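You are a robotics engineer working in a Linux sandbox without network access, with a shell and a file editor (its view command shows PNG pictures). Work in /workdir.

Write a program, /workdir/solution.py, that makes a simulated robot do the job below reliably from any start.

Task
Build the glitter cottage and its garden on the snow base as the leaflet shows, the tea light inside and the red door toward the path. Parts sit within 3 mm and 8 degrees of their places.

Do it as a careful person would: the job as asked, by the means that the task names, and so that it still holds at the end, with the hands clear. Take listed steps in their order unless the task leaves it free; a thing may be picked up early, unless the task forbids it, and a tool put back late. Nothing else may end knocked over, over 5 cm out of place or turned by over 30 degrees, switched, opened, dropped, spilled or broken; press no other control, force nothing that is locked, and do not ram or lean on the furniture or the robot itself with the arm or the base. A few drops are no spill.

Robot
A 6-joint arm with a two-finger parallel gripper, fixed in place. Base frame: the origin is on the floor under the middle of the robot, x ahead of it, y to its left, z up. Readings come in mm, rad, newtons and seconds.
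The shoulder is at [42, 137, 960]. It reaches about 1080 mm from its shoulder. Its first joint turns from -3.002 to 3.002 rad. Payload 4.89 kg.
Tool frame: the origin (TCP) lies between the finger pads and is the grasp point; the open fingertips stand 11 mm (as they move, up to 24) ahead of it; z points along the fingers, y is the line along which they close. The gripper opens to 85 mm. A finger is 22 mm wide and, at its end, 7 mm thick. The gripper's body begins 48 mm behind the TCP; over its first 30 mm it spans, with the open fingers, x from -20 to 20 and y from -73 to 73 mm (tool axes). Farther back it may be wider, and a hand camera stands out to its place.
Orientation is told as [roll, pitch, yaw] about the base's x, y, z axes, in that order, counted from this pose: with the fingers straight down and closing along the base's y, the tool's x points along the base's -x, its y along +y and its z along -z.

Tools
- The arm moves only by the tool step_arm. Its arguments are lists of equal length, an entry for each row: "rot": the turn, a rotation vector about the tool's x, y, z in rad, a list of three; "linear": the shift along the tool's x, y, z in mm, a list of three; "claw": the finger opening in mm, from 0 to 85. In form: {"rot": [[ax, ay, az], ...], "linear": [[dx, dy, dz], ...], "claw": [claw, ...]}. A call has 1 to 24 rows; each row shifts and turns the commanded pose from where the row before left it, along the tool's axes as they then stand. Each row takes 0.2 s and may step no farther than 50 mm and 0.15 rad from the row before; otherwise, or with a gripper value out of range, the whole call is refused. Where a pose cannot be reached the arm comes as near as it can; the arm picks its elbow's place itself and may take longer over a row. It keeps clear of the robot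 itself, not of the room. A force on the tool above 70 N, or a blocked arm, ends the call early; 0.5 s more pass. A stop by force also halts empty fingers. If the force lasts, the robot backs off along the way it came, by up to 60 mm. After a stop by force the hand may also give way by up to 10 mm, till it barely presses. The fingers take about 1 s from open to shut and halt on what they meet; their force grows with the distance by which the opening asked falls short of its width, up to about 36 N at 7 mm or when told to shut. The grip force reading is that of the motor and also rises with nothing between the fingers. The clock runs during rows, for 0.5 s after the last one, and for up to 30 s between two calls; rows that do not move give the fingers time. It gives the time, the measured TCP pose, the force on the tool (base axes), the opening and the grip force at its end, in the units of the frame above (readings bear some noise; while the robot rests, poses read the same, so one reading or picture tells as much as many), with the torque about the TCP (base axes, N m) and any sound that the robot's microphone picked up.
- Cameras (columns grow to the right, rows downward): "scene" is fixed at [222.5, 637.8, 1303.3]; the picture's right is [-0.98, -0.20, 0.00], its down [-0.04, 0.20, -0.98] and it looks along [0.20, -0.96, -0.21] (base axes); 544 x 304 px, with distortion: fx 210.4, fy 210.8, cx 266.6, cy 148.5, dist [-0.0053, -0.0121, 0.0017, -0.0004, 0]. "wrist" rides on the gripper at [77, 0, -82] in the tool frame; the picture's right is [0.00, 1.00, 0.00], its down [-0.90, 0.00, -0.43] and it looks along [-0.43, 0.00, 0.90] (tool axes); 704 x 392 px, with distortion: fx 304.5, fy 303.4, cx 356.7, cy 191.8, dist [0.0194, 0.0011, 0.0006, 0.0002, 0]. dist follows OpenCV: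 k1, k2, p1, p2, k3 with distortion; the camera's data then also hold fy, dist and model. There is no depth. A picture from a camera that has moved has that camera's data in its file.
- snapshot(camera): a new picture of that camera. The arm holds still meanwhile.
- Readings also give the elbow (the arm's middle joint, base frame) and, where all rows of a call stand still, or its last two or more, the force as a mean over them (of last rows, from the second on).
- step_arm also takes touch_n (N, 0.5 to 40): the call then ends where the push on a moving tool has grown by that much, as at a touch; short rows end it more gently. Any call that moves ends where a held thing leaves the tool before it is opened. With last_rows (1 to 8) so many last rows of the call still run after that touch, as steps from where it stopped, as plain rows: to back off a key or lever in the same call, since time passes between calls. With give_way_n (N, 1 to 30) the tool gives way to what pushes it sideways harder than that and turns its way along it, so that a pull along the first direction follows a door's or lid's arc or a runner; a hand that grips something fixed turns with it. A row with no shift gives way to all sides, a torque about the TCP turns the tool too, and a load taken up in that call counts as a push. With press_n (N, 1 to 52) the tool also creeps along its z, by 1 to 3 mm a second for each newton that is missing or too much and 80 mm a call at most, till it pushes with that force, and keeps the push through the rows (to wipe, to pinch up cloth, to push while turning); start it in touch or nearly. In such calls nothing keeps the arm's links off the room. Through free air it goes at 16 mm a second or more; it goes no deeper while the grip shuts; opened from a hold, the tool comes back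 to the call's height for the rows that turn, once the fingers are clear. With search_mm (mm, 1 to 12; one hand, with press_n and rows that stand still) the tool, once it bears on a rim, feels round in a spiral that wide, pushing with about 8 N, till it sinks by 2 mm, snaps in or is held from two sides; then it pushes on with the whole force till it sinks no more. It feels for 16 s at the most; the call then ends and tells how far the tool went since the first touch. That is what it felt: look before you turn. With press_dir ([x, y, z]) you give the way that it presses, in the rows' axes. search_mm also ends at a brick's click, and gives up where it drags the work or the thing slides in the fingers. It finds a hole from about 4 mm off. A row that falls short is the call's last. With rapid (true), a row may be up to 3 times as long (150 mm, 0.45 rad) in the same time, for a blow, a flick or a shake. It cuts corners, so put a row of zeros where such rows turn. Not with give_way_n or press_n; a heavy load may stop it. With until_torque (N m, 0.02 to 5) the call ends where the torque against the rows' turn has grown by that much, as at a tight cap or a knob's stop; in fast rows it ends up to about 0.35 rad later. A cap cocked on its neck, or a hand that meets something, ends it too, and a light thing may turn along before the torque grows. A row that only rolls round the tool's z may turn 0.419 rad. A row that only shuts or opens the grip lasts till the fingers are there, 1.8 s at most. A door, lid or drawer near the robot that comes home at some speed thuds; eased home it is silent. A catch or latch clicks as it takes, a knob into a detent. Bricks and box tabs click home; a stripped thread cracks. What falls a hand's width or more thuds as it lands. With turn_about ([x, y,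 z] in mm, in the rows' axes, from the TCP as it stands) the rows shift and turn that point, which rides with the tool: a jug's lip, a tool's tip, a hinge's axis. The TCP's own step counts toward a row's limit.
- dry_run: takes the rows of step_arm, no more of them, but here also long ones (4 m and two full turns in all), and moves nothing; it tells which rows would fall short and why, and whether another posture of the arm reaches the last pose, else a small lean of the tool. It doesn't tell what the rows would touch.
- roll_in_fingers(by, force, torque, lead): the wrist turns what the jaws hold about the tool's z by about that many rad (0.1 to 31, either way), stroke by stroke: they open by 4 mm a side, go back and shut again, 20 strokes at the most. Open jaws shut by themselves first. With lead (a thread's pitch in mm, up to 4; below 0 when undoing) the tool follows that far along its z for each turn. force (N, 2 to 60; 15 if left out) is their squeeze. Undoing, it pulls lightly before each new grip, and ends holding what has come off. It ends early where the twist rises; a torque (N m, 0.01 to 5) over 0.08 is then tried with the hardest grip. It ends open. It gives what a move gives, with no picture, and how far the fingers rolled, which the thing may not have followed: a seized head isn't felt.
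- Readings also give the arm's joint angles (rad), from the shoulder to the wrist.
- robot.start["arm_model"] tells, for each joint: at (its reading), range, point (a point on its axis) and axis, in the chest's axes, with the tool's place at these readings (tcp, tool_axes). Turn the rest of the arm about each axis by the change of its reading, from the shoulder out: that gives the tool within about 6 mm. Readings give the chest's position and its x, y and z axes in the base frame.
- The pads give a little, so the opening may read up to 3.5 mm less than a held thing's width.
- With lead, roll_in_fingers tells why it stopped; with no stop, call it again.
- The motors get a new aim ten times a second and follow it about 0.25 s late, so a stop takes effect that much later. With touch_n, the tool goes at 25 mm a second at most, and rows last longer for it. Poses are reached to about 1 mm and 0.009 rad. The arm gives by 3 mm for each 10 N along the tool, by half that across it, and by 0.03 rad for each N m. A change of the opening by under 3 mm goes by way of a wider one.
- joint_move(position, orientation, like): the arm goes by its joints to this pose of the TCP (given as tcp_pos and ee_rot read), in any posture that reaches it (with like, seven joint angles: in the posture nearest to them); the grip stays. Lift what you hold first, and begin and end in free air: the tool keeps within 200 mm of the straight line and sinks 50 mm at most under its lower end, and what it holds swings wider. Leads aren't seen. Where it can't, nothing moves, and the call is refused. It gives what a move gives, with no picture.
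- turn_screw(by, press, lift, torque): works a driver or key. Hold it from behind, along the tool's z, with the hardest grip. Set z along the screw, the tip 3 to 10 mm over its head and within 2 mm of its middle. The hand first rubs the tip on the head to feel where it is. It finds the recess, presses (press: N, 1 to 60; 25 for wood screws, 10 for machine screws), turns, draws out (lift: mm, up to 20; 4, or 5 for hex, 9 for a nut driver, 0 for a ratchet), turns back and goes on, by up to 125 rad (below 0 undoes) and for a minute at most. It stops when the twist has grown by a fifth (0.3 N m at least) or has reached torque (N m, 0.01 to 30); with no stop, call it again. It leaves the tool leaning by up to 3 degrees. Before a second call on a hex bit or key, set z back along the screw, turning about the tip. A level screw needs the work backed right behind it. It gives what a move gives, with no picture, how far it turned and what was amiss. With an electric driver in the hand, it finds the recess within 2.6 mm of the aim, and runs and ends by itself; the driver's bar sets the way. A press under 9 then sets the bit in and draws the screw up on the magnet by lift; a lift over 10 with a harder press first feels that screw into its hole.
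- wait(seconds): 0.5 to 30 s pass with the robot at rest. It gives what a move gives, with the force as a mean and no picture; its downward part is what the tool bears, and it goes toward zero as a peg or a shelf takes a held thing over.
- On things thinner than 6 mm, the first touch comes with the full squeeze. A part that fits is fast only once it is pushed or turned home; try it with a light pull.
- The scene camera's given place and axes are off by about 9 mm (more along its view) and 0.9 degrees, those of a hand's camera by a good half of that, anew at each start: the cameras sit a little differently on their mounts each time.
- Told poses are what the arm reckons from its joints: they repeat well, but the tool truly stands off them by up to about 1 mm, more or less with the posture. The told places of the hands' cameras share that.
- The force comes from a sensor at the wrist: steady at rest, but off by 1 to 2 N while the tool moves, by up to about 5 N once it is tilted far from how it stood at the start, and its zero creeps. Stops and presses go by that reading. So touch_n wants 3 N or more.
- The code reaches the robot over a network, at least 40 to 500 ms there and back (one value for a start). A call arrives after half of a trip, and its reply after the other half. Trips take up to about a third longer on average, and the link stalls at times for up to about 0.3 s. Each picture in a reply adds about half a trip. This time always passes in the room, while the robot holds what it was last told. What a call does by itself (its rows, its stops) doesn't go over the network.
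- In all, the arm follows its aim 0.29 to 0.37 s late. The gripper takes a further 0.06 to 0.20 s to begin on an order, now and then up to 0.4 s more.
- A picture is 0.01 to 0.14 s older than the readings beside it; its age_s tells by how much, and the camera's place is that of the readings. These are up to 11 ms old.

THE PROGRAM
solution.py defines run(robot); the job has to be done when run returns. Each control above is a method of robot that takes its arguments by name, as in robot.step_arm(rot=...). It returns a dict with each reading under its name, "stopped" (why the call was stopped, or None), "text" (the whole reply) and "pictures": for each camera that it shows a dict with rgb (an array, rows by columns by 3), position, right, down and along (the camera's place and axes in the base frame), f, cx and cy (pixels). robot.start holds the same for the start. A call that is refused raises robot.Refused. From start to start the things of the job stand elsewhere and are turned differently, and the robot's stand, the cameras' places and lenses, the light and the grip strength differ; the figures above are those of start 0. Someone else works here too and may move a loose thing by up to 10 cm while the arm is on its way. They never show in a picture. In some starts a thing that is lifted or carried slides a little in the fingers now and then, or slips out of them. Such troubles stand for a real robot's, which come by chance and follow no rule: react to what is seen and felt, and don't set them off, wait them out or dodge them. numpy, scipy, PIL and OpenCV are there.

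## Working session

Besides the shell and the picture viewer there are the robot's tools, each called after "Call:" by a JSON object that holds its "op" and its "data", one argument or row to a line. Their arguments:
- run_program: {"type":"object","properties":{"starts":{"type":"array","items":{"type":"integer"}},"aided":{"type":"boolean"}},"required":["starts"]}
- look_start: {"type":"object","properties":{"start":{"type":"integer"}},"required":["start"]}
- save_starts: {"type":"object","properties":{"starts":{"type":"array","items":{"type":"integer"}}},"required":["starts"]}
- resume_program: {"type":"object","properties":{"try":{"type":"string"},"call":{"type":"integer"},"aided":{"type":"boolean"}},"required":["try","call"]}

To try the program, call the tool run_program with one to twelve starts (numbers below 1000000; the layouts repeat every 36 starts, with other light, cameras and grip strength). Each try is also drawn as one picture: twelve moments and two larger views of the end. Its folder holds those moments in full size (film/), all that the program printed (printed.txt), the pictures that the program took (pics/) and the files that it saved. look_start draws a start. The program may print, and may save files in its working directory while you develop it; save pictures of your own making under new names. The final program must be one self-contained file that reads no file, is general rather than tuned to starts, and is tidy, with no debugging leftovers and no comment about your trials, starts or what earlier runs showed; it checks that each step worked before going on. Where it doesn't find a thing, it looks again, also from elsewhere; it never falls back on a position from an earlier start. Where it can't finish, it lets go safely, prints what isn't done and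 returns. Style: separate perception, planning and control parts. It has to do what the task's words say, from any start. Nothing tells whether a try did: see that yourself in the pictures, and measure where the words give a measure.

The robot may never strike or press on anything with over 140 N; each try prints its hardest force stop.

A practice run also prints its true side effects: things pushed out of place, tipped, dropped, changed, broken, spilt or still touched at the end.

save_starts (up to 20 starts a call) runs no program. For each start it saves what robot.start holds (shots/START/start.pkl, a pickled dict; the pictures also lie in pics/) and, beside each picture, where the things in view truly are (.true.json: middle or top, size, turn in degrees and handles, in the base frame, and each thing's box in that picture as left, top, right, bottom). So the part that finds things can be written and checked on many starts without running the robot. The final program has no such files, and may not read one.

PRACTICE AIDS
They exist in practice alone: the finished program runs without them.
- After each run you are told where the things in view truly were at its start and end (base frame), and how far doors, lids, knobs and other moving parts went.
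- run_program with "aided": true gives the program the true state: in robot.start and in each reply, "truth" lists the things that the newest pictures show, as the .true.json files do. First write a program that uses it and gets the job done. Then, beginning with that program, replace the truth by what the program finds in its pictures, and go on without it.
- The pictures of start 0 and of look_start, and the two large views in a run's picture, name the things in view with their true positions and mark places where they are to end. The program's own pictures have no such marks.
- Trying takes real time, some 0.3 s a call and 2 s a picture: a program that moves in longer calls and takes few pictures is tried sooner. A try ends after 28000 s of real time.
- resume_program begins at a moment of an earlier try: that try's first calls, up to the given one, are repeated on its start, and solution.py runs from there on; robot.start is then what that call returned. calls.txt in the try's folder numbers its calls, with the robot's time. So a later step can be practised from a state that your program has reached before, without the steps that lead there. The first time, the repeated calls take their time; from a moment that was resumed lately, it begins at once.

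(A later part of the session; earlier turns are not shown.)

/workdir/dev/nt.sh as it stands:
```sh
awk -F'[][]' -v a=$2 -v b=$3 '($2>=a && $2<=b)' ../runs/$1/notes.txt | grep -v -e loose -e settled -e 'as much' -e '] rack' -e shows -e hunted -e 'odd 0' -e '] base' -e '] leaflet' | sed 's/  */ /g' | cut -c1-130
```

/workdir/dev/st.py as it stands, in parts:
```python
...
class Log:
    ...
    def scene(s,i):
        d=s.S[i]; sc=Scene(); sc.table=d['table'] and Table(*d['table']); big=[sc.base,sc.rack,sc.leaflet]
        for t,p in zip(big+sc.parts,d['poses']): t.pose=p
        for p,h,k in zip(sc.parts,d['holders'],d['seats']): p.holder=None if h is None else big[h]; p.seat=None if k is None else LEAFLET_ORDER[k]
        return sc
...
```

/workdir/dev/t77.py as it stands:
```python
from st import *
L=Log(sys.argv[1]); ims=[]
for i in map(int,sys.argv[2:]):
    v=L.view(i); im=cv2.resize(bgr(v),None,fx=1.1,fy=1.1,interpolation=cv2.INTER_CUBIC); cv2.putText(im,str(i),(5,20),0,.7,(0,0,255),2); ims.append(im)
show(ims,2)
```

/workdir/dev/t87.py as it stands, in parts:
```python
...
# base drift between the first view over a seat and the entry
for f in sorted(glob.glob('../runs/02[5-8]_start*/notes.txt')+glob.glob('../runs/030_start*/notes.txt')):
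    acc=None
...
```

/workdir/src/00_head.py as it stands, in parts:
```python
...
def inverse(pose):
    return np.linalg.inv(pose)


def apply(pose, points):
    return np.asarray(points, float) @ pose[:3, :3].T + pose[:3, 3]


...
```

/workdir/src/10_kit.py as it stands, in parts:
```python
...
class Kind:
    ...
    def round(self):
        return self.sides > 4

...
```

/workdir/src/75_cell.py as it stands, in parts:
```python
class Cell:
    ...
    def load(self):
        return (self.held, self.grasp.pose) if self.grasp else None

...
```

Call:
{"op": "run_program", "data": {
  "starts": [133,134,135,136,137,138,139,140]
}}

```text
start 133: the program ran to its end; ended at 761 s after 420 calls; force stops 0; side effects: none; picture: runs/031_start133/film.png
truly, at the start (base frame, mm): snow base middle [382.0, -750.0, 757.0], turned -135.0 degrees; door gable middle [551.0, -609.0, 805.0], turned -141.0 degrees; window gable middle [581.0, -647.0, 805.0], turned -141.0 degrees; side wall middle [498.0, -543.0, 784.0], turned -141.0 degrees; picket fence middle [443.0, -474.0, 773.0], turned -141.0 degrees; side wall middle [526.0, -578.0, 784.0], turned -141.0 degrees; picket fence middle [470.0, -508.0, 773.0], turned -141.0 degrees; snowy roof middle [183.0, -905.0, 785.0], turned 150.0 degrees; battery tea light middle [200.0, -762.0, 767.0], turned 118.0 degrees; green brush tree middle [269.0, -642.0, 783.0], turned -138.0 degrees; green brush tree middle [83.0, -817.0, 783.0], turned -89.0 degrees; cream brush tree middle [38.0, -917.0, 783.0], turned -23.0 degrees; toy snowman middle [89.0, -948.0, 777.0], turned 78.0 degrees; toy lantern post middle [138.0, -792.0, 782.0], turned -147.0 degrees; slotted drying rack middle [512.0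, -560.0, 758.0], turned -141.0 degrees
truly, at the end (base frame, mm): snow base middle [382.0, -750.0, 757.0], turned -135.0 degrees; door gable middle [381.0, -748.0, 804.0], turned -135.0 degrees; side wall middle [427.0, -745.0, 793.0], turned -46.0 degrees; picket fence middle [293.0, -743.0, 772.0], turned -135.0 degrees; side wall middle [377.0, -794.0, 793.0], turned -45.0 degrees; picket fence middle [375.0, -661.0, 772.0], turned -135.0 degrees; snowy roof middle [403.0, -770.0, 847.0], turned -135.0 degrees; green brush tree middle [478.0, -725.0, 790.0], turned 157.0 degrees; green brush tree middle [358.0, -845.0, 790.0], turned -63.0 degrees; cream brush tree middle [420.0, -681.0, 790.0], turned 31.0 degrees; toy snowman middle [311.0, -793.0, 784.0], turned -136.0 degrees; toy lantern post middle [375.0, -701.0, 789.0], turned -111.0 degrees; cottage leaflet middle [529.0, -897.0, 883.0], turned -135.0 degrees; slotted drying rack middle [511.0, -560.0, 758.0], turned -142.0 degrees
cpu 60

start 134: the program ran to its end; ended at 903 s after 446 calls; force stops 0; side effects: none; picture: runs/031_start134/film.png
truly, at the start (base frame, mm): snow base middle [762.0, 24.0, 757.0], turned -89.0 degrees; door gable middle [821.0, 294.0, 805.0], turned -75.0 degrees; window gable middle [867.0, 307.0, 805.0], turned -75.0 degrees; side wall middle [739.0, 272.0, 784.0], turned -75.0 degrees; picket fence middle [653.0, 249.0, 773.0], turned -75.0 degrees; side wall middle [781.0, 284.0, 784.0], turned -75.0 degrees; picket fence middle [695.0, 261.0, 773.0], turned -75.0 degrees; snowy roof middle [824.0, -256.0, 785.0], turned 21.0 degrees; battery tea light middle [834.0, -130.0, 767.0], turned 14.0 degrees; green brush tree middle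 [622.0, 81.0, 783.0], turned 69.0 degrees; green brush tree middle [701.0, -132.0, 783.0], turned -34.0 degrees; cream brush tree middle [634.0, -137.0, 783.0], turned -135.0 degrees; toy snowman middle [711.0, -189.0, 777.0], turned -170.0 degrees; toy lantern post middle [676.0, -235.0, 782.0], turned -114.0 degrees; slotted drying rack middle [759.0, 278.0, 758.0], turned -75.0 degrees
truly, at the end (base frame, mm): snow base middle [763.0, 26.0, 757.0], turned -88.0 degrees; door gable middle [760.0, 25.0, 804.0], turned -89.0 degrees; side wall middle [790.0, 61.0, 793.0], turned 2.0 degrees; picket fence middle [693.0, 82.0, 772.0], turned -88.0 degrees; side wall middle [791.0, -9.0, 793.0], turned 1.0 degrees; picket fence middle [696.0, -34.0, 772.0], turned -88.0 degrees; snowy roof middle [791.0, 26.0, 847.0], turned 92.0 degrees; green brush tree middle [810.0, 112.0, 790.0], turned -29.0 degrees; green brush tree middle [815.0, -58.0, 790.0], turned -73.0 degrees; cream brush tree middle [739.0, 100.0, 790.0], turned 176.0 degrees; toy snowman middle [745.0, -55.0, 784.0], turned -90.0 degrees; toy lantern post middle [722.0, 55.0, 789.0], turned -63.0 degrees; cottage leaflet middle [1009.0, 40.0, 883.0], turned -90.0 degrees; slotted drying rack middle [760.0, 278.0, 758.0], turned -75.0 degrees
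cpu 77

start 135: the program ran to its end; ended at 734 s after 401 calls; force stops 0; side effects: none; picture: runs/031_start135/film.png
truly, at the start (base frame, mm): snow base middle [801.0, -40.0, 757.0], turned -95.0 degrees; door gable middle [805.0, 208.0, 805.0], turned -89.0 degrees; window gable middle [853.0, 209.0, 805.0], turned -89.0 degrees; side wall middle [720.0, 206.0, 784.0], turned -89.0 degrees; picket fence middle [631.0, 205.0, 773.0], turned -89.0 degrees; side wall middle [764.0, 207.0, 784.0], turned -89.0 degrees; picket fence middle [675.0, 205.0, 773.0], turned -89.0 degrees; snowy roof middle [756.0, -242.0, 785.0], turned -71.0 degrees; battery tea light middle [669.0, -83.0, 767.0], turned -38.0 degrees; green brush tree middle [660.0, -342.0, 783.0], turned 96.0 degrees; green brush tree middle [714.0, -366.0, 783.0], turned -103.0 degrees; cream brush tree middle [663.0, 28.0, 783.0], turned 27.0 degrees; toy snowman middle [693.0, 119.0, 777.0], turned 167.0 degrees; toy lantern post middle [632.0, -183.0, 782.0], turned -73.0 degrees
truly, at the end (base frame, mm): snow base middle [801.0, -39.0, 757.0], turned -94.0 degrees; door gable middle [798.0, -39.0, 804.0], turned -94.0 degrees; side wall middle [831.0, -6.0, 793.0], turned -4.0 degrees; picket fence middle [729.0, -91.0, 772.0], turned -95.0 degrees; side wall middle [826.0, -76.0, 793.0], turned -4.0 degrees; picket fence middle [738.0, 24.0, 772.0], turned -94.0 degrees; snowy roof middle [828.0, -41.0, 847.0], turned 86.0 degrees; green brush tree middle [858.0, 42.0, 790.0], turned 62.0 degrees; green brush tree middle [844.0, -128.0, 790.0], turned 42.0 degrees; cream brush tree middle [785.0, 38.0, 790.0], turned -48.0 degrees; toy snowman middle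 [775.0, -117.0, 784.0], turned -95.0 degrees; toy lantern post middle [763.0, -6.0, 789.0], turned -57.0 degrees; slotted drying rack middle [741.0, 207.0, 758.0], turned -89.0 degrees; cottage leaflet middle [1009.0, -10.0, 883.0], turned -90.0 degrees
cpu 51

start 136: the program ran to its end; ended at 1041 s after 490 calls; force stops 0; side effects: none; picture: runs/031_start136/film.png
truly, at the start (base frame, mm): snow base middle [908.0, 47.0, 757.0], turned -90.0 degrees; door gable middle [926.0, 276.0, 805.0], turned -100.0 degrees; window gable middle [973.0, 268.0, 805.0], turned -100.0 degrees; side wall middle [842.0, 291.0, 784.0], turned -100.0 degrees; picket fence middle [755.0, 306.0, 773.0], turned -100.0 degrees; side wall middle [886.0, 283.0, 784.0], turned -100.0 degrees; picket fence middle [798.0, 299.0, 773.0], turned -100.0 degrees; snowy roof middle [946.0, -243.0, 785.0], turned -89.0 degrees; battery tea light middle [827.0, -307.0, 767.0], turned -53.0 degrees; green brush tree middle [774.0, 34.0, 783.0], turned 169.0 degrees; green brush tree middle [949.0, -113.0, 783.0], turned 104.0 degrees; cream brush tree middle [776.0, -73.0, 783.0], turned -150.0 degrees; toy snowman middle [890.0, -106.0, 777.0], turned -99.0 degrees; toy lantern post middle [733.0, -232.0, 782.0], turned -102.0 degrees; slotted drying rack middle [863.0, 287.0, 758.0], turned -100.0 degrees
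truly, at the end (base frame, mm): snow base middle [895.0, 56.0, 757.0], turned -90.0 degrees; door gable middle [892.0, 56.0, 804.0], turned -90.0 degrees; side wall middle [923.0, 91.0, 793.0], turned 0.0 degrees; picket fence middle [827.0, 114.0, 772.0], turned 90.0 degrees; side wall middle [923.0, 21.0, 793.0], turned 0.0 degrees; picket fence middle [827.0, -2.0, 772.0], turned 90.0 degrees; snowy roof middle [923.0, 56.0, 847.0], turned -90.0 degrees; green brush tree middle [945.0, 141.0, 790.0], turned 75.0 degrees; green brush tree middle [945.0, -30.0, 790.0], turned -156.0 degrees; cream brush tree middle [873.0, 131.0, 790.0], turned 150.0 degrees; toy snowman middle [875.0, -24.0, 784.0], turned -93.0 degrees; toy lantern post middle [855.0, 86.0, 789.0], turned -22.0 degrees; cottage leaflet middle [1109.0, 40.0, 883.0], turned -90.0 degrees; slotted drying rack middle [863.0, 287.0, 758.0], turned -100.0 degrees
cpu 71

start 137: the program ran to its end; ended at 1032 s after 490 calls; force stops 0; side effects: none; picture: runs/031_start137/film.png
truly, at the start (base frame, mm): snow base middle [798.0, 143.0, 757.0], turned 174.0 degrees; door gable middle [872.0, 342.0, 805.0], turned -91.0 degrees; window gable middle [920.0, 341.0, 805.0], turned -91.0 degrees; side wall middle [788.0, 344.0, 784.0], turned -91.0 degrees; picket fence middle [699.0, 345.0, 773.0], turned -91.0 degrees; side wall middle [832.0, 343.0, 784.0], turned -91.0 degrees; picket fence middle [743.0, 345.0, 773.0], turned -91.0 degrees; snowy roof middle [911.0, -208.0, 785.0], turned -47.0 degrees; battery tea light middle [774.0, -17.0, 767.0], turned -28.0 degrees; green brush tree middle [838.0, -77.0, 783.0], turned 25.0 degrees; green brush tree middle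 [677.0, -38.0, 783.0], turned -171.0 degrees; cream brush tree middle [761.0, -268.0, 783.0], turned -119.0 degrees; toy snowman middle [900.0, -84.0, 777.0], turned -95.0 degrees; toy lantern post middle [770.0, -132.0, 782.0], turned -73.0 degrees
truly, at the end (base frame, mm): snow base middle [798.0, 143.0, 757.0], turned 174.0 degrees; door gable middle [798.0, 146.0, 804.0], turned 174.0 degrees; side wall middle [830.0, 111.0, 793.0], turned -97.0 degrees; picket fence middle [748.0, 217.0, 772.0], turned -6.0 degrees; side wall middle [760.0, 119.0, 793.0], turned -97.0 degrees; picket fence middle [863.0, 204.0, 772.0], turned -6.0 degrees; snowy roof middle [795.0, 114.0, 847.0], turned -7.0 degrees; green brush tree middle [708.0, 103.0, 790.0], turned -1.0 degrees; green brush tree middle [877.0, 84.0, 790.0], turned -14.0 degrees; cream brush tree middle [875.0, 157.0, 790.0], turned -155.0 degrees; toy snowman middle [721.0, 172.0, 784.0], turned 171.0 degrees; toy lantern post middle [832.0, 180.0, 789.0], turned 42.0 degrees; cottage leaflet middle [1059.0, 90.0, 883.0], turned -90.0 degrees; slotted drying rack middle [807.0, 343.0, 758.0], turned -91.0 degrees
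cpu 109

start 138: the program ran to its end; ended at 1742 s after 734 calls; force stops 0; side effects: none; picture: runs/031_start138/film.png
truly, at the start (base frame, mm): snow base middle [666.0, -146.0, 757.0], turned 172.0 degrees; door gable middle [718.0, 175.0, 805.0], turned -97.0 degrees; window gable middle [765.0, 169.0, 805.0], turned -97.0 degrees; side wall middle [633.0, 186.0, 784.0], turned -97.0 degrees; picket fence middle [545.0, 197.0, 773.0], turned -97.0 degrees; side wall middle [677.0, 180.0, 784.0], turned -97.0 degrees; picket fence middle [589.0, 192.0, 773.0], turned -97.0 degrees; snowy roof middle [734.0, -323.0, 785.0], turned -8.0 degrees; battery tea light middle [659.0, 58.0, 767.0], turned -37.0 degrees; green brush tree middle [740.0, -407.0, 783.0], turned 8.0 degrees; green brush tree middle [561.0, -289.0, 783.0], turned -81.0 degrees; cream brush tree middle [598.0, -363.0, 783.0], turned 54.0 degrees; toy snowman middle [595.0, 84.0, 777.0], turned -73.0 degrees; toy lantern post middle [547.0, -327.0, 782.0], turned -102.0 degrees
truly, at the end (base frame, mm): snow base middle [666.0, -146.0, 757.0], turned 172.0 degrees; door gable middle [666.0, -143.0, 804.0], turned 171.0 degrees; window gable middle [657.0, -204.0, 804.0], turned 171.0 degrees; side wall middle [696.0, -180.0, 793.0], turned -99.0 degrees; picket fence middle [734.0, -87.0, 772.0], turned -8.0 degrees; side wall middle [627.0, -168.0, 793.0], turned -99.0 degrees; picket fence middle [619.0, -70.0, 772.0], turned -8.0 degrees; snowy roof middle [662.0, -174.0, 847.0], turned -9.0 degrees; green brush tree middle [574.0, -183.0, 790.0], turned 88.0 degrees; green brush tree middle [743.0, -208.0, 790.0], turned 19.0 degrees; cream brush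 tree middle [744.0, -135.0, 790.0], turned -53.0 degrees; toy snowman middle [590.0, -115.0, 784.0], turned 170.0 degrees; toy lantern post middle [702.0, -111.0, 789.0], turned -171.0 degrees; cottage leaflet middle [909.0, -60.0, 883.0], turned -90.0 degrees; slotted drying rack middle [654.0, 183.0, 758.0], turned -98.0 degrees
cpu 128

start 139: the program ran to its end; ended at 1457 s after 598 calls; force stops 0; side effects: none; picture: runs/031_start139/film.png
truly, at the start (base frame, mm): snow base middle [707.0, -54.0, 757.0], turned 91.0 degrees; door gable middle [713.0, 177.0, 805.0], turned -87.0 degrees; window gable middle [761.0, 179.0, 805.0], turned -87.0 degrees; side wall middle [629.0, 173.0, 784.0], turned -87.0 degrees; picket fence middle [540.0, 168.0, 773.0], turned -87.0 degrees; side wall middle [673.0, 175.0, 784.0], turned -87.0 degrees; picket fence middle [584.0, 170.0, 773.0], turned -87.0 degrees; snowy roof middle [804.0, -354.0, 785.0], turned 73.0 degrees; battery tea light middle [625.0, -217.0, 767.0], turned -168.0 degrees; green brush tree middle [774.0, -239.0, 783.0], turned 87.0 degrees; green brush tree middle [642.0, -349.0, 783.0], turned -34.0 degrees; cream brush tree middle [584.0, -157.0, 783.0], turned -55.0 degrees; toy snowman middle [699.0, -349.0, 777.0], turned 25.0 degrees; toy lantern post middle [680.0, -231.0, 782.0], turned -121.0 degrees
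truly, at the end (base frame, mm): snow base middle [707.0, -53.0, 757.0], turned 91.0 degrees; window gable middle [649.0, -54.0, 804.0], turned 91.0 degrees; side wall middle [678.0, -18.0, 793.0], turned 1.0 degrees; picket fence middle [540.0, 168.0, 773.0], turned -87.0 degrees; side wall middle [680.0, -88.0, 793.0], turned -179.0 degrees; picket fence middle [584.0, 170.0, 773.0], turned -87.0 degrees; snowy roof middle [679.0, -53.0, 847.0], turned 91.0 degrees; green brush tree middle [656.0, 32.0, 790.0], turned -2.0 degrees; green brush tree middle [659.0, -139.0, 790.0], turned 76.0 degrees; cream brush tree middle [731.0, -128.0, 790.0], turned 66.0 degrees; toy snowman middle [699.0, -349.0, 777.0], turned 25.0 degrees; cottage leaflet middle [909.0, -60.0, 883.0], turned -90.0 degrees; slotted drying rack middle [650.0, 174.0, 758.0], turned -87.0 degrees
Stopped: the arm finds no way to bring the lantern to its place.
Not done: the lantern is not in its place.
Not done: the snowman is not in its place.
Not done: the fence is not in its place.
Not done: the fence is not in its place.
cpu 217

start 140: the program ran to its end; ended at 1129 s after 494 calls; force stops 0; side effects: none; picture: runs/031_start140/film.png
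truly, at the start (base frame, mm): snow base middle [905.0, 120.0, 757.0], turned -92.0 degrees; door gable middle [931.0, 355.0, 805.0], turned -83.0 degrees; window gable middle [979.0, 360.0, 805.0], turned -83.0 degrees; side wall middle [847.0, 345.0, 784.0], turned -83.0 degrees; picket fence middle [759.0, 335.0, 773.0], turned -83.0 degrees; side wall middle [891.0, 350.0, 784.0], turned -83.0 degrees; picket fence middle [803.0, 340.0, 773.0], turned -83.0 degrees; snowy roof middle [849.0, -194.0, 785.0], turned 0.0 degrees; battery tea light middle [767.0, 167.0, 767.0], turned 24.0 degrees; green brush tree middle [982.0, -131.0, 783.0], turned -10.0 degrees; green brush tree middle [918.0, -80.0, 783.0], turned -138.0 degrees; cream brush tree middle [743.0, -252.0, 783.0], turned 151.0 degrees; toy snowman middle [745.0, 91.0, 777.0], turned -41.0 degrees; toy lantern post middle [751.0, -159.0, 782.0], turned -69.0 degrees; slotted drying rack middle [868.0, 347.0, 758.0], turned -83.0 degrees
truly, at the end (base frame, mm): snow base middle [905.0, 120.0, 757.0], turned -92.0 degrees; door gable middle [902.0, 120.0, 804.0], turned -92.0 degrees; window gable middle [963.0, 118.0, 804.0], turned -92.0 degrees; side wall middle [934.0, 154.0, 793.0], turned 177.0 degrees; picket fence middle [839.0, 180.0, 772.0], turned 88.0 degrees; side wall middle [931.0, 84.0, 793.0], turned -2.0 degrees; picket fence middle [834.0, 64.0, 772.0], turned -92.0 degrees; snowy roof middle [933.0, 119.0, 847.0], turned 88.0 degrees; green brush tree middle [951.0, 32.0, 790.0], turned 88.0 degrees; green brush tree middle [958.0, 203.0, 790.0], turned 161.0 degrees; cream brush tree middle [886.0, 195.0, 790.0], turned 179.0 degrees; toy snowman middle [881.0, 40.0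, 784.0], turned -95.0 degrees; toy lantern post middle [866.0, 151.0, 789.0], turned 139.0 degrees; cottage leaflet middle [1109.0, 90.0, 883.0], turned -90.0 degrees; slotted drying rack middle [864.0, 348.0, 758.0], turned -82.0 degrees
cpu 68
```

```bash
cd /workdir/dev; grep -H -e TROUBLE -e SLID -e JAM -e '!!' ../runs/031_start*/notes.txt | grep -v "as much" | sed 's/.*start//; s/\/notes.txt//; s/  */ /g' | cut -c1-140; echo; awk '/== lantern/{f=1} f' ../runs/031_start139/notes.txt | grep -v -e loose -e settled -e 'as much' -e '] rack' -e shows -e 'odd 0' -e '] base' -e '] leaflet' | sed 's/  */ /g' | cut -c1-140 | head -120
```

```text
134:[31] TROUBLE the tea light is not where it was 
136:[67] !! stopped in row 17: the held thing left the tool; the commanded pose is now the measured one None
136:[67] TROUBLE the tea light slipped out of the fingers 
136:[286] JAM
136:[289] TROUBLE the green tree does not sit in the hand as it should 
137:[87] SLID [ 0.97 -0.25 3.04 0.12 -3.11 -1.29]
137:[162] SLID [-0.12 -0.34 6.56 -0.31 0.98 -1.48]
137:[189] SLID [ 3.48 -0.24 5.39 -5.78 -18.05 -0.66]
137:[295] !! stopped in row 24: the held thing left the tool; the commanded pose is now the measured one None
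137:[295] TROUBLE the lantern slipped out of the fingers 
137:[408] !! stopped in row 9: the held thing left the tool; the commanded pose is now the measured one None
137:[408] TROUBLE the fence slipped out of the fingers 
138:[34] TROUBLE the tea light is not where it was 
138:[63] !! stopped in row 16: the held thing left the tool; the commanded pose is now the measured one None
138:[63] TROUBLE the tea light slipped out of the fingers 
138:[135] JAM
138:[139] JAM
138:[162] JAM
138:[178] JAM
138:[192] JAM
138:[203] JAM
138:[220] JAM
138:[232] JAM
138:[244] JAM
138:[255] JAM
138:[257] TROUBLE the window gable does not go into its place 
138:[262] SLID [ 0.16 0.56 5.57 -3.91 -1.78 -4.91]
138:[300] JAM
138:[311] JAM
138:[487] !! stopped in row 18: the held thing left the tool; the commanded pose is now the measured one None
138:[487] TROUBLE the cream tree slipped out of the fingers 
138:[514] !! stopped in row 19: the held thing left the tool; the commanded pose is now the measured one None
138:[514] TROUBLE the cream tree slipped out of the fingers 
138:[706] SLID [ 0.02 0.25 2.31 1.39 -0.26 3.84]
139:[71] SLID [ 0.24 0.23 4.11 -2.71 -5.9 -2.57]
139:[183] !! stopped in row 10: the held thing left the tool; the commanded pose is now the measured one None
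139:[183] TROUBLE the roof slipped out of the fingers 
139:[337] !! stopped in row 4: the held thing left the tool; the commanded pose is now the measured one None
139:[338] TROUBLE the lantern slipped out of the fingers 
139:[408] TROUBLE the arm finds no way to bring the lantern to its place 
139:[484] TROUBLE the arm finds no way to bring the lantern to its place 
139:[518] TROUBLE the arm finds no way to bring the lantern to its place 
139:[596] TROUBLE the arm finds no way to bring the lantern to its place 
140:[207] JAM
140:[327] !! stopped in row 1: the held thing left the tool; the commanded pose is now the measured one None
140:[327] TROUBLE the lantern slipped out of the fingers 
140:[413] SLID [-1.05 0.21 -0.93 39.31 7.87 0.72]

[306] == lantern 589.80
[306] plan lantern 1.65 10.00 13 seat
[309] refit lantern (0.37 -0.48 0.04 | 0 0 -0) 0.97 58.41
[313] refit lantern (0.19 -0.21 -0.84 | 1 1 0) 0.97 135.08
[314] gripped 13.70 25.80 [-0.39 -0.25 0.15] (0.68 0.20 -0.79 | -2 0 2)
[315] held [-0.49 -0.05 0.48 5.8 0.66 -0.44] 0.99 61.90
[317] kept 0.98 61.94 slid 0.98 0.10 1.29
[317] held [-0.46 -0.05 0.42 6.14 0.86 -0.57] 0.98 61.91
[320] refit snow base (0.19 -0.24 0.09 | -1 -0 -1) 0.94 418.64
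[320] kept 0.95 61.96 slid 0.95 -0.49 0.92
[320] held [-0.51 -0.06 0.51 6.15 2.68 -0.75] 0.95 61.92
[322] refit snow base (0.06 -0.03 -0.29 | -1 -1 -0) 0.95 401.69
[322] kept 0.87 61.91 slid 0.88 0.17 1.02
[322] held [-0.5 -0.07 0.53 5.67 0.14 -0.65] 0.87 62.69
[332] refit snow base (-0.21 -0.04 0.15 | -0 0 -0) 0.94 394.31
[332] kept 0.87 62.91 slid 0.87 -0.71 1.28
[332] held [-0.49 -0.01 0.51 6.23 -0.05 -0.61] 0.88 61.87
[337] !! stopped in row 4: the held thing left the tool; the commanded pose is now the measured one None
[338] TROUBLE the lantern slipped out of the fingers 
[347] seed lantern [646. -94. 770.39]
[354] hunted [654.31 -85.33 792.13] 33.80 0.39 33.52 0.01
[354] hunted [665.23 -71.35 771.8 ] 86.63 0.65 20.29 -0.00
[354] hunted [746.01 -84.04 789.9 ] 2.19 0.32 37.79 -0.28
[354] fallen lantern [665.23 -71.35 771.8 ] 86.63 0.34
[354] seed lantern [748.17 -81.94 779.51]
[361] hunted [718.67 -73.72 795.98] 0.15 0.84 66.78 0.28
[361] hunted [746.67 -81.06 784.7 ] 4.47 0.28 88.04 -0.45
[361] hunted [718.56 -73.79 795.81] 0.30 0.84 64.08 0.27
[361] hunted [691.43 -77.21 771.23] 84.97 0.75 21.70 0.19
[361] hunted [746.67 -81.06 784.7 ] 4.47 0.28 88.04 -0.45
[361] fallen lantern [718.67 -73.72 795.98] 0.15 0.97
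[361] plan lantern 4.96 10.00 13 [ 651.54 -286.44 750.39]
[365] refit lantern (-0.01 0.03 -0.00 | 0 0 -0) 0.97 8.62
[380] seed lantern [710. 138. 762.39]
[390] hunted [715.88 162.18 753.62] 92.91 0.40 3.19 -0.13
[390] hunted [715.74 163.23 753.36] 88.98 0.62 3.18 -0.09
[390] hunted [718.74 152.52 752.94] 89.79 0.52 13.29 -0.13
[390] hunted [582.17 145.83 759.73] 87.68 0.32 21.18 -0.11
[390] hunted [584.36 160.14 781.24] 47.26 0.17 37.91 -0.17
[390] hunted [575.67 137.53 760.73] 92.85 0.18 38.68 -0.17
[390] fallen lantern [715.74 163.23 753.36] 88.98 -0.64
[390] seed lantern [650. -94. 762.39]
[400] hunted [655.87 -69.11 793.1 ] 146.14 0.00 0.00 0.00
[400] hunted [657.19 -83.27 794.25] 38.51 0.00 0.00 0.00
[400] hunted [664.89 -76.97 792.02] 48.63 0.00 0.00 0.00
[400] hunted [748.04 -83.59 790.7 ] 10.85 0.21 50.93 -0.34
[400] fallen lantern [655.87 -69.11 793.1 ] 146.14 0.00
[400] seed lantern [874. 230. 754.39]
[408] hunted [905.02 133.09 780.58] 35.50 0.00 0.00 0.00
[408] hunted [890.78 132.64 781.04] 32.75 0.00 0.00 0.00
[408] hunted [878.65 140.97 786.01] 26.53 0.13 29.84 -0.08
[408] fallen lantern [905.02 133.09 780.58] 35.50 0.00
[408] TROUBLE the arm finds no way to bring the lantern to its place 
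[416] seed lantern [706. 150. 770.39]
[425] hunted [713.48 179.9 751.77] 91.12 0.13 2.76 -0.05
[425] hunted [716. 179.24 752.82] 92.28 0.36 3.36 -0.11
[425] hunted [715.36 166.66 751.41] 90.79 0.28 3.38 -0.07
[425] hunted [622.04 174.22 752.11] 91.69 0.11 10.56 -0.08
[425] hunted [623.86 173.46 752.45] 90.00 0.23 3.89 -0.06
[425] hunted [623.61 159.97 751.51] 90.85 0.25 1.57 -0.06
[425] fallen lantern [713.48 179.9 751.77] 91.12 -0.42
[425] seed lantern [642. -82. 762.39]
[433] hunted [661.1 -72.52 774.17] 77.14 0.61 16.96 -0.01
[433] hunted [655.95 -53.48 796.24] 173.36 0.00 0.00 0.01
[433] hunted [668.24 -76.47 787.99] 57.84 0.79 2.99 -0.00
[433] hunted [748.14 -83.24 784.68] 1.63 0.24 39.05 -0.26
[433] fallen lantern [661.1 -72.52 774.17] 77.14 0.21
[433] seed lantern [ 666. -134. 786.39]
[442] hunted [662.04 -71.34 792.19] 41.81 0.41 1.57 -0.00
[442] hunted [669.96 -81.19 771.67] 88.01 0.39 11.12 -0.02
[442] hunted [ 657.74 -109.35 771.52] 93.98 0.03 27.23 -0.05
[442] hunted [747.88 -81.84 786.59] 3.31 0.23 94.38 -0.44
[442] hunted [718.86 -73.52 796.15] 0.49 0.93 46.83 0.13
[442] hunted [747.88 -81.84 786.59] 3.31 0.23 94.38 -0.44
[442] fallen lantern [718.86 -73.52 796.15] 0.49 0.84
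[442] plan lantern 5.33 10.00 13 [ 651.54 -286.44 750.39]
[444] refit lantern (-0.23 0.09 0.03 | -1 1 -0) 0.80 23.65
[456] seed lantern [706. 206. 762.39]
[465] hunted [716.4 183.73 752.76] 90.07 0.27 3.27 -0.10
[465] hunted [715.05 185.34 753.13] 91.24 0.37 3.07 -0.12
[465] hunted [715.35 191.5 751.09] 90.41 0.66 2.24 -0.07
[465] hunted [670.03 172.2 754.68] 87.51 0.46 7.86 -0.19
[465] hunted [670.03 162.57 753.62] 89.80 0.09 5.91 -0.16
[465] hunted [671.16 171.63 753.09] 87.87 0.35 4.43 -0.13
[465] fallen lantern [715.35 191.5 751.09] 90.41 -0.47
[465] seed lantern [642. -82. 770.39]
[474] hunted [655.29 -77.02 784.91] 58.66 0.48 21.46 0.01
[474] hunted [666.28 -75.86 778.15] 72.33 0.57 12.45 -0.01
[474] hunted [665.42 -73.49 785.64] 63.70 0.39 27.59 -0.05
[474] hunted [746.85 -84.25 787.59] 3.15 0.20 42.73 -0.26
[474] fallen lantern [655.29 -77.02 784.91] 58.66 0.30
[474] seed lantern [702. 150. 770.39]
[484] hunted [715.09 162.4 752.97] 90.14 0.22 1.90 -0.08
[484] hunted [717.29 162.45 751.93] 89.35 0.26 2.21 -0.09
[484] hunted [693.73 158.4 746.98] 90.55 0.00 0.00 -0.02
[484] hunted [624.57 160.8 751.94] 91.18 0.19 3.12 -0.05
[484] hunted [623.93 157.92 751.92] 89.25 0.42 1.84 -0.05
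[484] hunted [622.11 162.23 752.91] 89.16 0.21 6.03 -0.08
[484] fallen lantern [693.73 158.4 746.98] 90.55 -0.16
[484] TROUBLE the arm finds no way to bring the lantern to its place 
[493] seed lantern [654. -98. 770.39]
[500] hunted [663.83 -70.42 771.3 ] 88.71 0.62 36.06 -0.05
[500] hunted [661.22 -76.03 773.76] 88.99 0.51 40.20 -0.02
[500] hunted [655.35 -80.51 770.11] 90.37 0.35 42.16 -0.04
[500] hunted [746.95 -82.47 785.76] 2.65 0.21 64.46 -0.51
[500] fallen lantern [661.22 -76.03 773.76] 88.99 0.20
[500] seed lantern [710. 142. 762.39]
[510] hunted [717.85 163.91 751.68] 87.59 0.39 2.85 -0.09
[510] hunted [717.24 163.62 751.68] 90.05 0.24 2.52 -0.10
[510] hunted [718.65 153.39 753.65] 87.83 0.50 7.83 -0.15
[510] hunted [563.53 165.08 782. ] 137.18 0.27 30.12 -0.12
[510] hunted [570.17 173.75 785.42] 161.82 0.33 39.38 -0.13
[510] hunted [593.22 165.7 771.69] 72.98 0.19 65.31 -0.25
[510] fallen lantern [717.85 163.91 751.68] 87.59 -0.63
[510] seed lantern [654. 134. 778.39]
[518] hunted [654.69 144.05 746.58] 91.17 0.00 0.00 -0.03
[518] hunted [654.13 145.81 746.63] 90.63 0.00 0.00 -0.04
[518] hunted [651.56 152.24 746.43] 90.79 0.00 0.00 -0.04
[518] hunted [716.19 178.48 753.77] 89.44 0.20 4.06 -0.13
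[518] hunted [715.87 191. 752.53] 91.51 0.24 1.06 -0.12
```

View /workdir/runs/031_start139/film.png

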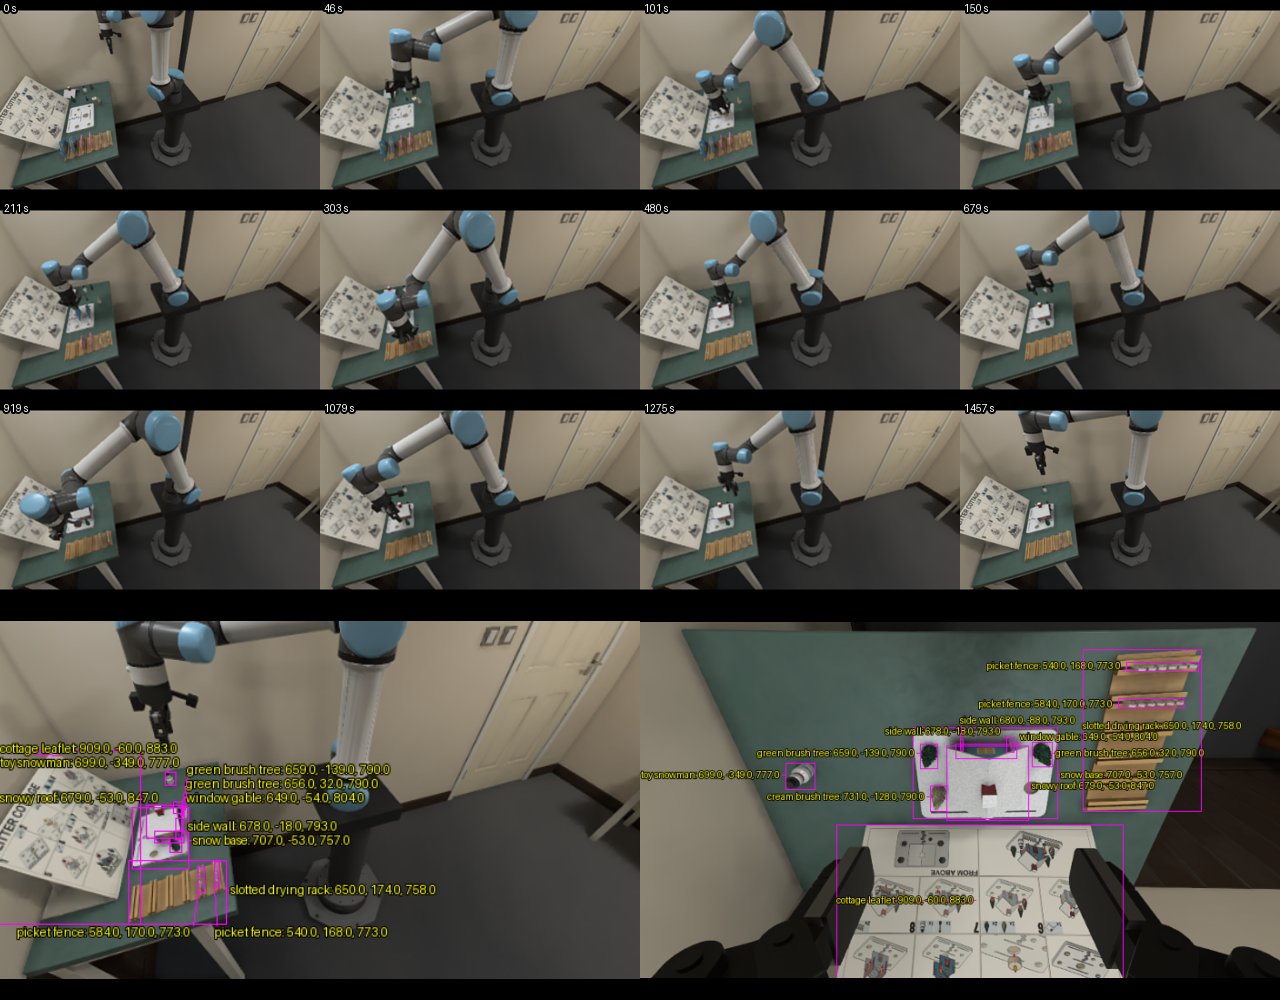

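```bash
cd /workdir/dev; export OMP_NUM_THREADS=1; python3 - <<'E'
import pickle
S=pickle.load(open('../runs/031_start139/states.pkl','rb')); print([k for k in S if 330<k<380])
E
timeout 200 python3 t77.py 031_start139 332 357 359 361; sh nt.sh 031_start139 361 380; grep -n "\[36[2-9]\]\|\[37[0-9]\]" ../runs/031_start139/notes.txt | grep -v -e loose -e rack | head -30 | cut -c1-150
```

```text
[332, 341, 343, 345, 347, 349, 352, 354, 357, 359, 361, 365, 374, 376, 378]
[361] fallen lantern [718.67 -73.72 795.98] 0.15 0.97
[361] plan lantern 4.96 10.00 13 [ 651.54 -286.44 750.39]
[365] refit lantern (-0.01 0.03 -0.00 | 0 0 -0) 0.97 8.62
[380] seed lantern [710. 138. 762.39]
337:[365]   refit lantern (-0.01 0.03 -0.00 | 0 0 -0) 0.97 8.62
338:[365]   odd 0.00
339:[368]    settled 2 [-0.43  0.27]
340:[369]    !! stopped in row 4: the force on the tool changed by as much as was asked; the commanded pose now lies on the row's line, as far along a
341:[371] TROUBLE stopped in row 4: the force on the tool changed by as much as was asked; the commanded pose now lies on the row's line, as far along
```

View /workdir/view/a.png

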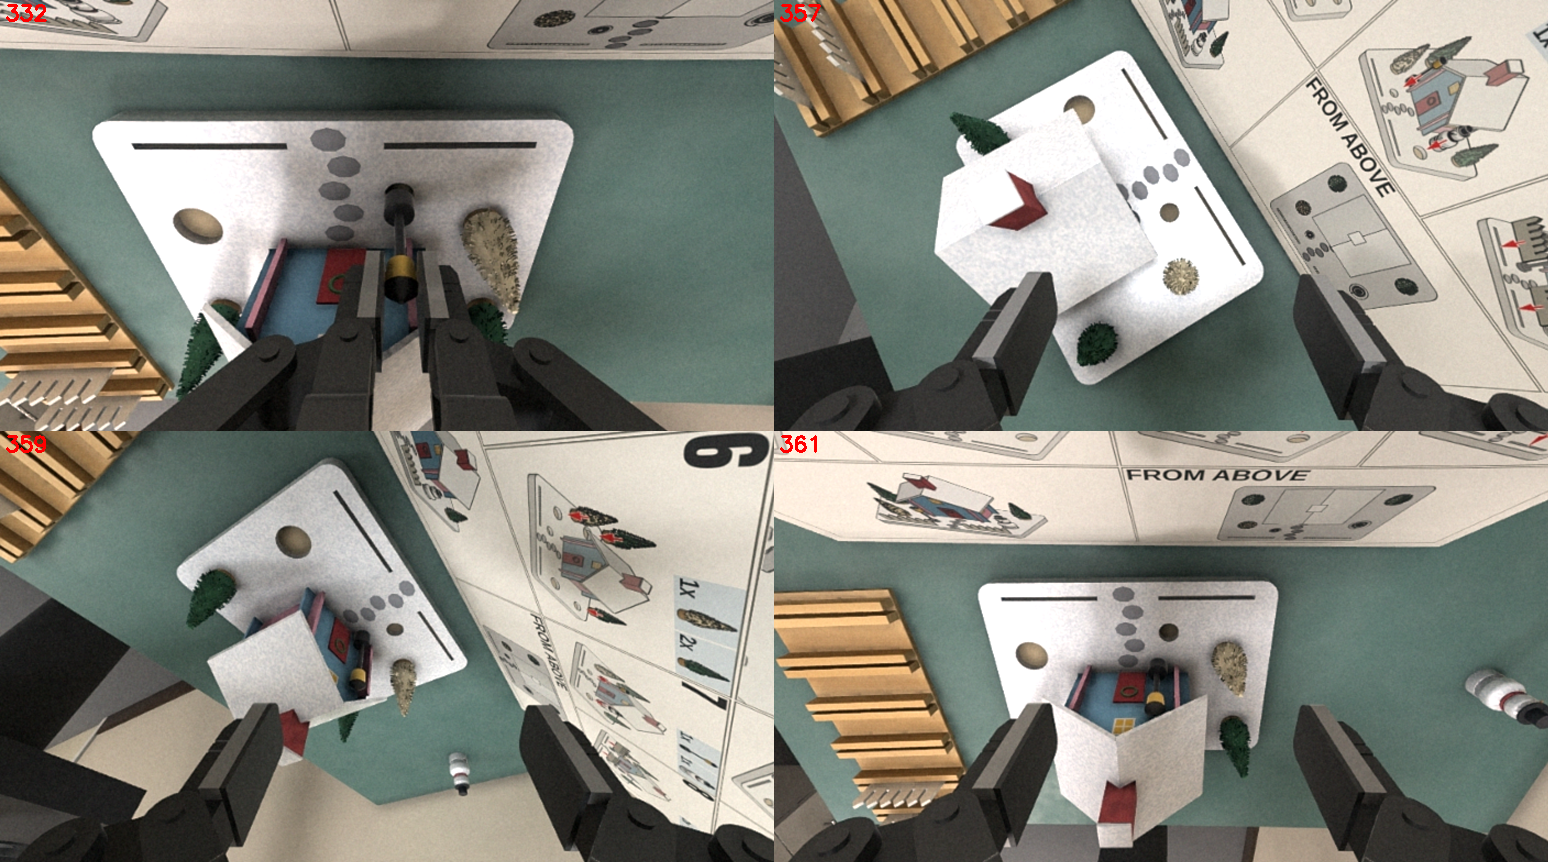

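```bash
cd /workdir/dev; export OMP_NUM_THREADS=1; cat > t88.py <<'E'
from st import *
import re,glob
for f in sorted(glob.glob('../runs/02[5-8]_start*/notes.txt')+glob.glob('../runs/03*_start*/notes.txt')):
    run=f.split('/')[2]; L=None; pend=None
    for l in open(f):
        m=re.match(r'\[(\d+)\]\s+(.*)',l)
        if not m: continue
        n,t=int(m[1]),m[2]
        s=re.match('TROUBLE the (.*) slipped',t)
        if s:
            L=L or Log(run); r=L.R.log[n-1][2]; pend=(s[1],n,np.array(r['tcp_pos']))
        s=re.match(r'fallen ([a-z ]+) \[(.*)\] ([\d.]+) ([\d.-]+)',t)
        if s and pend and s[1]==pend[0] and float(s[4])>.6:
            p=np.array(s[2].split(),float); sc=L.scene(max(k for k in L.S if k<=n))
            print(run,pend[1],pend[0],'tcp z %.0f'%pend[2][2],'moved',(p-pend[2])[:2].round(),'lean',s[3],'in base',apply(inverse(sc.base.pose),p).round()); pend=None
E
timeout 500 python3 t88.py; cat ../src/55_plan.py
```

```text
025_start102 43 tea light tcp z 828 moved [ 0. 22.] lean 0.51 in base [  9. -27.  17.]
025_start102 234 green tree tcp z 877 moved [21. 20.] lean 88.67 in base [ -6. 130.  -1.]
026_start103 39 tea light tcp z 820 moved [-16. -50.] lean 0.43 in base [-138.   76.    3.]
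026_start103 344 snowman tcp z 895 moved [-226.   90.] lean 94.08 in base [-110.  153.   -1.]
027_start112 506 fence tcp z 968 moved [ -0. -20.] lean 0.26 in base [  29. -131.    5.]
027_start112 533 fence tcp z 832 moved [ 10. -34.] lean 99.09 in base [  62. -109.   -4.]
027_start112 617 fence tcp z 807 moved [5. 0.] lean 95.41 in base [ -85. -200.   -9.]
027_start112 654 fence tcp z 812 moved [ 9. -0.] lean 89.70 in base [ -85. -202.  -11.]
027_start118 112 side wall tcp z 889 moved [-13.  33.] lean 89.99 in base [-59. -30.   1.]
027_start118 159 side wall tcp z 795 moved [15. 15.] lean 89.54 in base [  33. -136.  -13.]
027_start118 444 snowman tcp z 816 moved [-70.  34.] lean 94.27 in base [ 282. -161.   -1.]
030_start120 41 tea light tcp z 827 moved [-10. -14.] lean 0.08 in base [-8. 14. 17.]
030_start129 225 green tree tcp z 817 moved [ 5. 17.] lean 0.32 in base [186.  46.  19.]
031_start136 67 tea light tcp z 834 moved [ -3. -31.] lean 0.70 in base [141. -72.   4.]
031_start137 295 lantern tcp z 930 moved [ 36. -58.] lean 90.60 in base [-99. 114.  -5.]
031_start138 63 tea light tcp z 825 moved [-4. 22.] lean 0.49 in base [10.  2. 18.]
031_start138 487 cream tree tcp z 877 moved [-96. -29.] lean 90.18 in base [ -9. 242.   1.]
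031_start138 514 cream tree tcp z 832 moved [-21. -61.] lean 90.03 in base [-126.  134.   -1.]
031_start139 183 roof tcp z 947 moved [ 33. -18.] lean 0.12 in base [-303.  -92.   21.]
031_start139 338 lantern tcp z 877 moved [-33.   8.] lean 0.15 in base [-21. -11.  31.]
031_start140 327 lantern tcp z 866 moved [-44.  -6.] lean 109.05 in base [-23. -84.   1.]


class Motion:
    """Chooses viewpoints and ways that the arm can reach and that keep clear of everything."""

    AMPLE = 25.0
    FLAT_GAIN = 4.0     # the heights of the table, the base and the rack are so much surer than other places

    def __init__(self, kinematics, scene):
        self.kinematics, self.scene = kinematics, scene
        self.brush = 0.0    # by how much the hand's generous shape may overlap light things, when there is no other way

    def arm_spheres(self, poses):
        """Centres of spheres of 50 mm radius that cover the wrist and the forearm."""
        links = self.kinematics.solve(poses)[2]
        centre, wrist, elbow, tool = links["centre"], links["wrist"], links["elbow"], poses[:, :3, 2]
        corner = centre - self.kinematics.wrist_link * links["link"]
        return np.stack([centre + 60 * tool, centre, centre - 25 * tool, (centre + corner) / 2, corner,
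                         corner - 25 * links["link"], (corner + wrist) / 2, wrist, wrist - 8 * links["lateral"]]
                        + [wrist + share * (elbow - wrist) for share in (0.15, 0.3, 0.5, 0.75, 1)], 1)

    def room(self, poses, bodies, obstacles):
        """For each pose of the hand, how near the arm and the bodies on it (solid, pose in hand) come to anything."""
        poses = np.asarray(poses).reshape(-1, 4, 4)
        spheres = self.arm_spheres(poses)
        room = np.minimum(self.AMPLE, self.scene.table.wall_room(spheres).min(1) - 50)
        for thing in obstacles:
            near = norm(spheres - thing.centre) < thing.solid.radius + 50 + self.AMPLE
            if near.any():
                np.minimum.at(room, near.nonzero()[0], thing.solid.distance(apply(inverse(thing.pose), spheres[near])) - 50)
        for solid, place in bodies:
            placed = poses @ place
            corners = solid.corners @ placed[:, :3, :3].transpose(0, 2, 1) + placed[:, None, :3, 3]
            room = np.minimum(room, self.scene.table.wall_room(corners).min(1))
            room = np.minimum(room, self.FLAT_GAIN * (corners[..., 2].min(1) - self.scene.table.height))
            low, high = corners.min(1) - self.AMPLE, corners.max(1) + self.AMPLE
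            for thing in obstacles:
                probes, back = apply(thing.pose, thing.solid.probes), inverse(thing.pose)
                flat = thing.solid in (self.scene.base.solid, self.scene.rack.solid)
                near = (low < probes.max(0)).all(1) & (high > probes.min(0)).all(1) & (room > 0)
                for index in near.nonzero()[0]:
                    inside = probes[((probes > low[index]) & (probes < high[index])).all(1)]
                    gap = min(solid.distance(apply(inverse(placed[index]), inside)).min(initial=self.AMPLE),
                              thing.solid.distance(apply(back, corners[index])).min())
                    room[index] = min(room[index], self.FLAT_GAIN * gap if flat else gap + self.brush)
        return room

    def bodies(self, opening, held=None):
        """The hand, and the held part as (part, its pose in the hand)."""
        return [(hand_shape(round(opening)), np.eye(4))] + ([(held[0].solid, held[1])] if held else [])

    def passable(self, poses, bodies, obstacles, margin):
        if not self.kinematics.reachable(poses, 3).all():
            return False
        turning = abs(np.diff(self.kinematics.solve(poses)[0], axis=0))
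        return turning.max(initial=0) < 1 and (self.room(poses, bodies, obstacles) > margin).all()

    def exits(self, pose, bodies, obstacles, level):
        """Yields ways from a pose up to where the hand and its load are above a level."""
        lowest = min(apply(pose @ place, solid.corners)[:, 2].min() for solid, place in bodies)
        needed = max(0.0, level - lowest)
        margin = np.clip(self.room(pose, bodies, obstacles)[0] - 2, 0.5, 8)
        inward = unit((self.kinematics.origin - pose[:3, 3]) * [1, 1, 0])
        middle = unit((self.scene.table.point(-1.3, 0) - pose[:3, 3]) * [1, 1, 0])
        pulls = [0 * UP] + [way * length for length in (30, 70, 130, 220) for way in (inward, middle)]
        sidesteps = [length * heading(angle) for length in (0, 25, 60) for angle in turns(8 if length else 1)]
        for extra, pull, margin in [*itertools.product((0, 70), pulls, [margin]), *itertools.product([0], sidesteps, (margin, 0))]:
            for share in (0.7, 0.35, 0.0) if pull.any() and needed else (0.0,):
                bend, end = raised(pose, share * needed), shifted(pose, UP * (needed + extra) + pull)
                step = min(20, 2 * margin + 8)
                way = [pose] + (line_of_poses(pose, bend, step) if share else []) + line_of_poses(bend, end, step)
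                if self.passable(way[1:], bodies, obstacles, margin):
                    yield way
                    break

    def has_exit(self, pose, opening):
        return any(self.exits(pose, self.bodies(opening), self.scene.things(), self.scene.table.height + HOUSE_HEIGHT + 20))

    def crossings(self, start, goal, loaded):
        """Yields level ways between two poses; with a load also detours, and only such as stay over the table."""
        sweep = self.kinematics.sweep(start, goal, 30)
        if not loaded:
            yield sweep
            return
        table, side = self.scene.table, unit(np.cross(UP, goal[:3, 3] - start[:3, 3]))
        least = min(70, table.margin(np.array([start[:3, 3], goal[:3, 3]])).min() - 5)
        for detour, way in itertools.product((0, 40, -40, 80, -80, 130, -130), (line_of_poses(start, goal, 30), sweep)):
            shares = np.linspace(0, 1, len(way) + 1)[1:]
            bulges = detour * np.minimum(1, 3 * np.minimum(shares, 1 - shares))
            corners = [start] + [shifted(pose, side * bulge) for pose, bulge in zip(way, bulges)]
            poses = [pose for a, b in zip(corners, corners[1:]) for pose in line_of_poses(a, b, 20, 0.13)]
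            if table.margin(np.array(poses)[:, :3, 3]).min() > least:
                yield poses

    def route_above(self, level, start, goal, bodies, obstacles, tries, margin):
        """Poses that lead up from the start, across above a level, and down to the goal; or None."""
        outs, ins = (self.exits(pose, bodies, obstacles, level) for pose in (start, goal))
        ways_out, ways_in = [], []
        for _ in range(tries):
            ways_out += itertools.islice(outs, 1)
            ways_in += itertools.islice(ins, 1)
            pairs = [(out, back) for out in ways_out[-1:] for back in ways_in] + [
                (out, back) for out in ways_out[:-1] for back in ways_in[-1:]]
            for out, back in pairs:
                ends = self.room([out[-1], back[-1]], bodies, obstacles) - 2
                for crossing in self.crossings(out[-1], back[-1], len(bodies) > 1):
                    away = norm(np.array(crossing)[:, None, :3, 3] - [out[-1][:3, 3], back[-1][:3, 3]])
                    if self.passable(crossing, bodies, obstacles, np.minimum(margin, (ends + away / 8).min(1))):
                        return out[1:] + out[-1:] + crossing + back[::-1]
        return None

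    def route(self, start, goal, opening, held=None):
        """Poses that lead from start to goal: over the top of everything, or with a load as low as is safe; or None."""
        bodies, obstacles = self.bodies(opening, held), self.scene.things(*([held[0]] if held else []))
        top = self.scene.table.height + HOUSE_HEIGHT + 20
        if held:
            top = max([top - 70] + [part.corners[:, 2].max() + 20 for part in obstacles if isinstance(part, Part)])
        for level in [*np.arange(self.scene.table.height + 30, top - 10, 20)] * bool(held) + [top]:
            route = self.route_above(level, start, goal, bodies, obstacles, 14 if level == top else 1, 15)
            if route:
                return route
        return None

    def viewpoints(self, target, distances, tilts, mount, headroom):
        """Reachable, clear poses of the empty hand from which the camera looks at a target."""
        poses, hand, table = [], hand_shape(WIDE_OPEN), self.scene.table
        for distance, tilt, azimuth, roll in itertools.product(distances, tilts, turns(12) + table.yaw, turns(8)):
            sight = heading(azimuth) * np.sin(tilt) - UP * np.cos(tilt)
            rotation = turn(sight * roll) @ hand_rotation(azimuth, tilt - CAMERA_SLANT)
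            pose = frame(target - sight * distance - rotation @ mount[:3, 3], rotation)
            if rotation[2, 2] < -0.62 and apply(pose, hand.corners)[:, 2].min() > table.height + headroom:
                poses.append(pose)
        poses = np.reshape(poses, (-1, 4, 4))
        poses = poses[self.comfortable(poses, 15)]
        return poses[self.room(poses, self.bodies(WIDE_OPEN), self.scene.things()) >= self.AMPLE]

    def overlook(self, eye, target, mount):
        """The hand's pose with the camera at eye, or as near to it as the arm gets, looking at the target."""
        for _ in range(30):
            sight = target - eye
            yaw = self.scene.table.yaw + np.clip(wrap(np.arctan2(sight[1], sight[0]) - self.scene.table.yaw), -0.6, 0.6)
            rotation = hand_rotation(yaw, np.arctan2(sight @ heading(yaw), -sight[2]) - CAMERA_SLANT)
            pose = frame(eye - rotation @ mount[:3, 3], rotation)
            if self.comfortable(pose, 15)[0]:
                break
            eye = eye + 15 * unit((self.kinematics.origin - eye) * [1, 1, 0.3])
        return pose

    def comfortable(self, poses, spare=5.0):
        """Whether poses are reached with something to spare in every joint."""
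        joints = self.kinematics.solve(poses)[0]
        return self.kinematics.reachable(poses, spare) & (abs(joints[:, 5]) < 2.85) & (abs(joints[:, 4] - np.pi / 2) < 1.1)

    def strain(self, hands, shape, rises, obstacles, spare=5.0):
        """For poses of the hand, and the ways up from them: a cost for tight reach and room; inf where it fails."""
        hands = np.asarray(hands)
        lifted = [hands.copy() for _ in rises]
        cost = np.zeros(len(hands))
        for poses, rise in zip(lifted, rises):
            poses[:, :3, 3] += rise * way_up(hands)
            cost[~self.comfortable(poses, spare)] = np.inf
        for poses in lifted:
            live = np.isfinite(cost)
            if live.any():
                room = self.room(poses[live], [(shape, np.eye(4))], obstacles)
                reach = self.kinematics.solve(poses[live])[1]
                cost[live] = np.maximum(cost[live], np.where(room > 2, 8 / np.maximum(room, 1) + 3 / reach, np.inf))
        return cost
```

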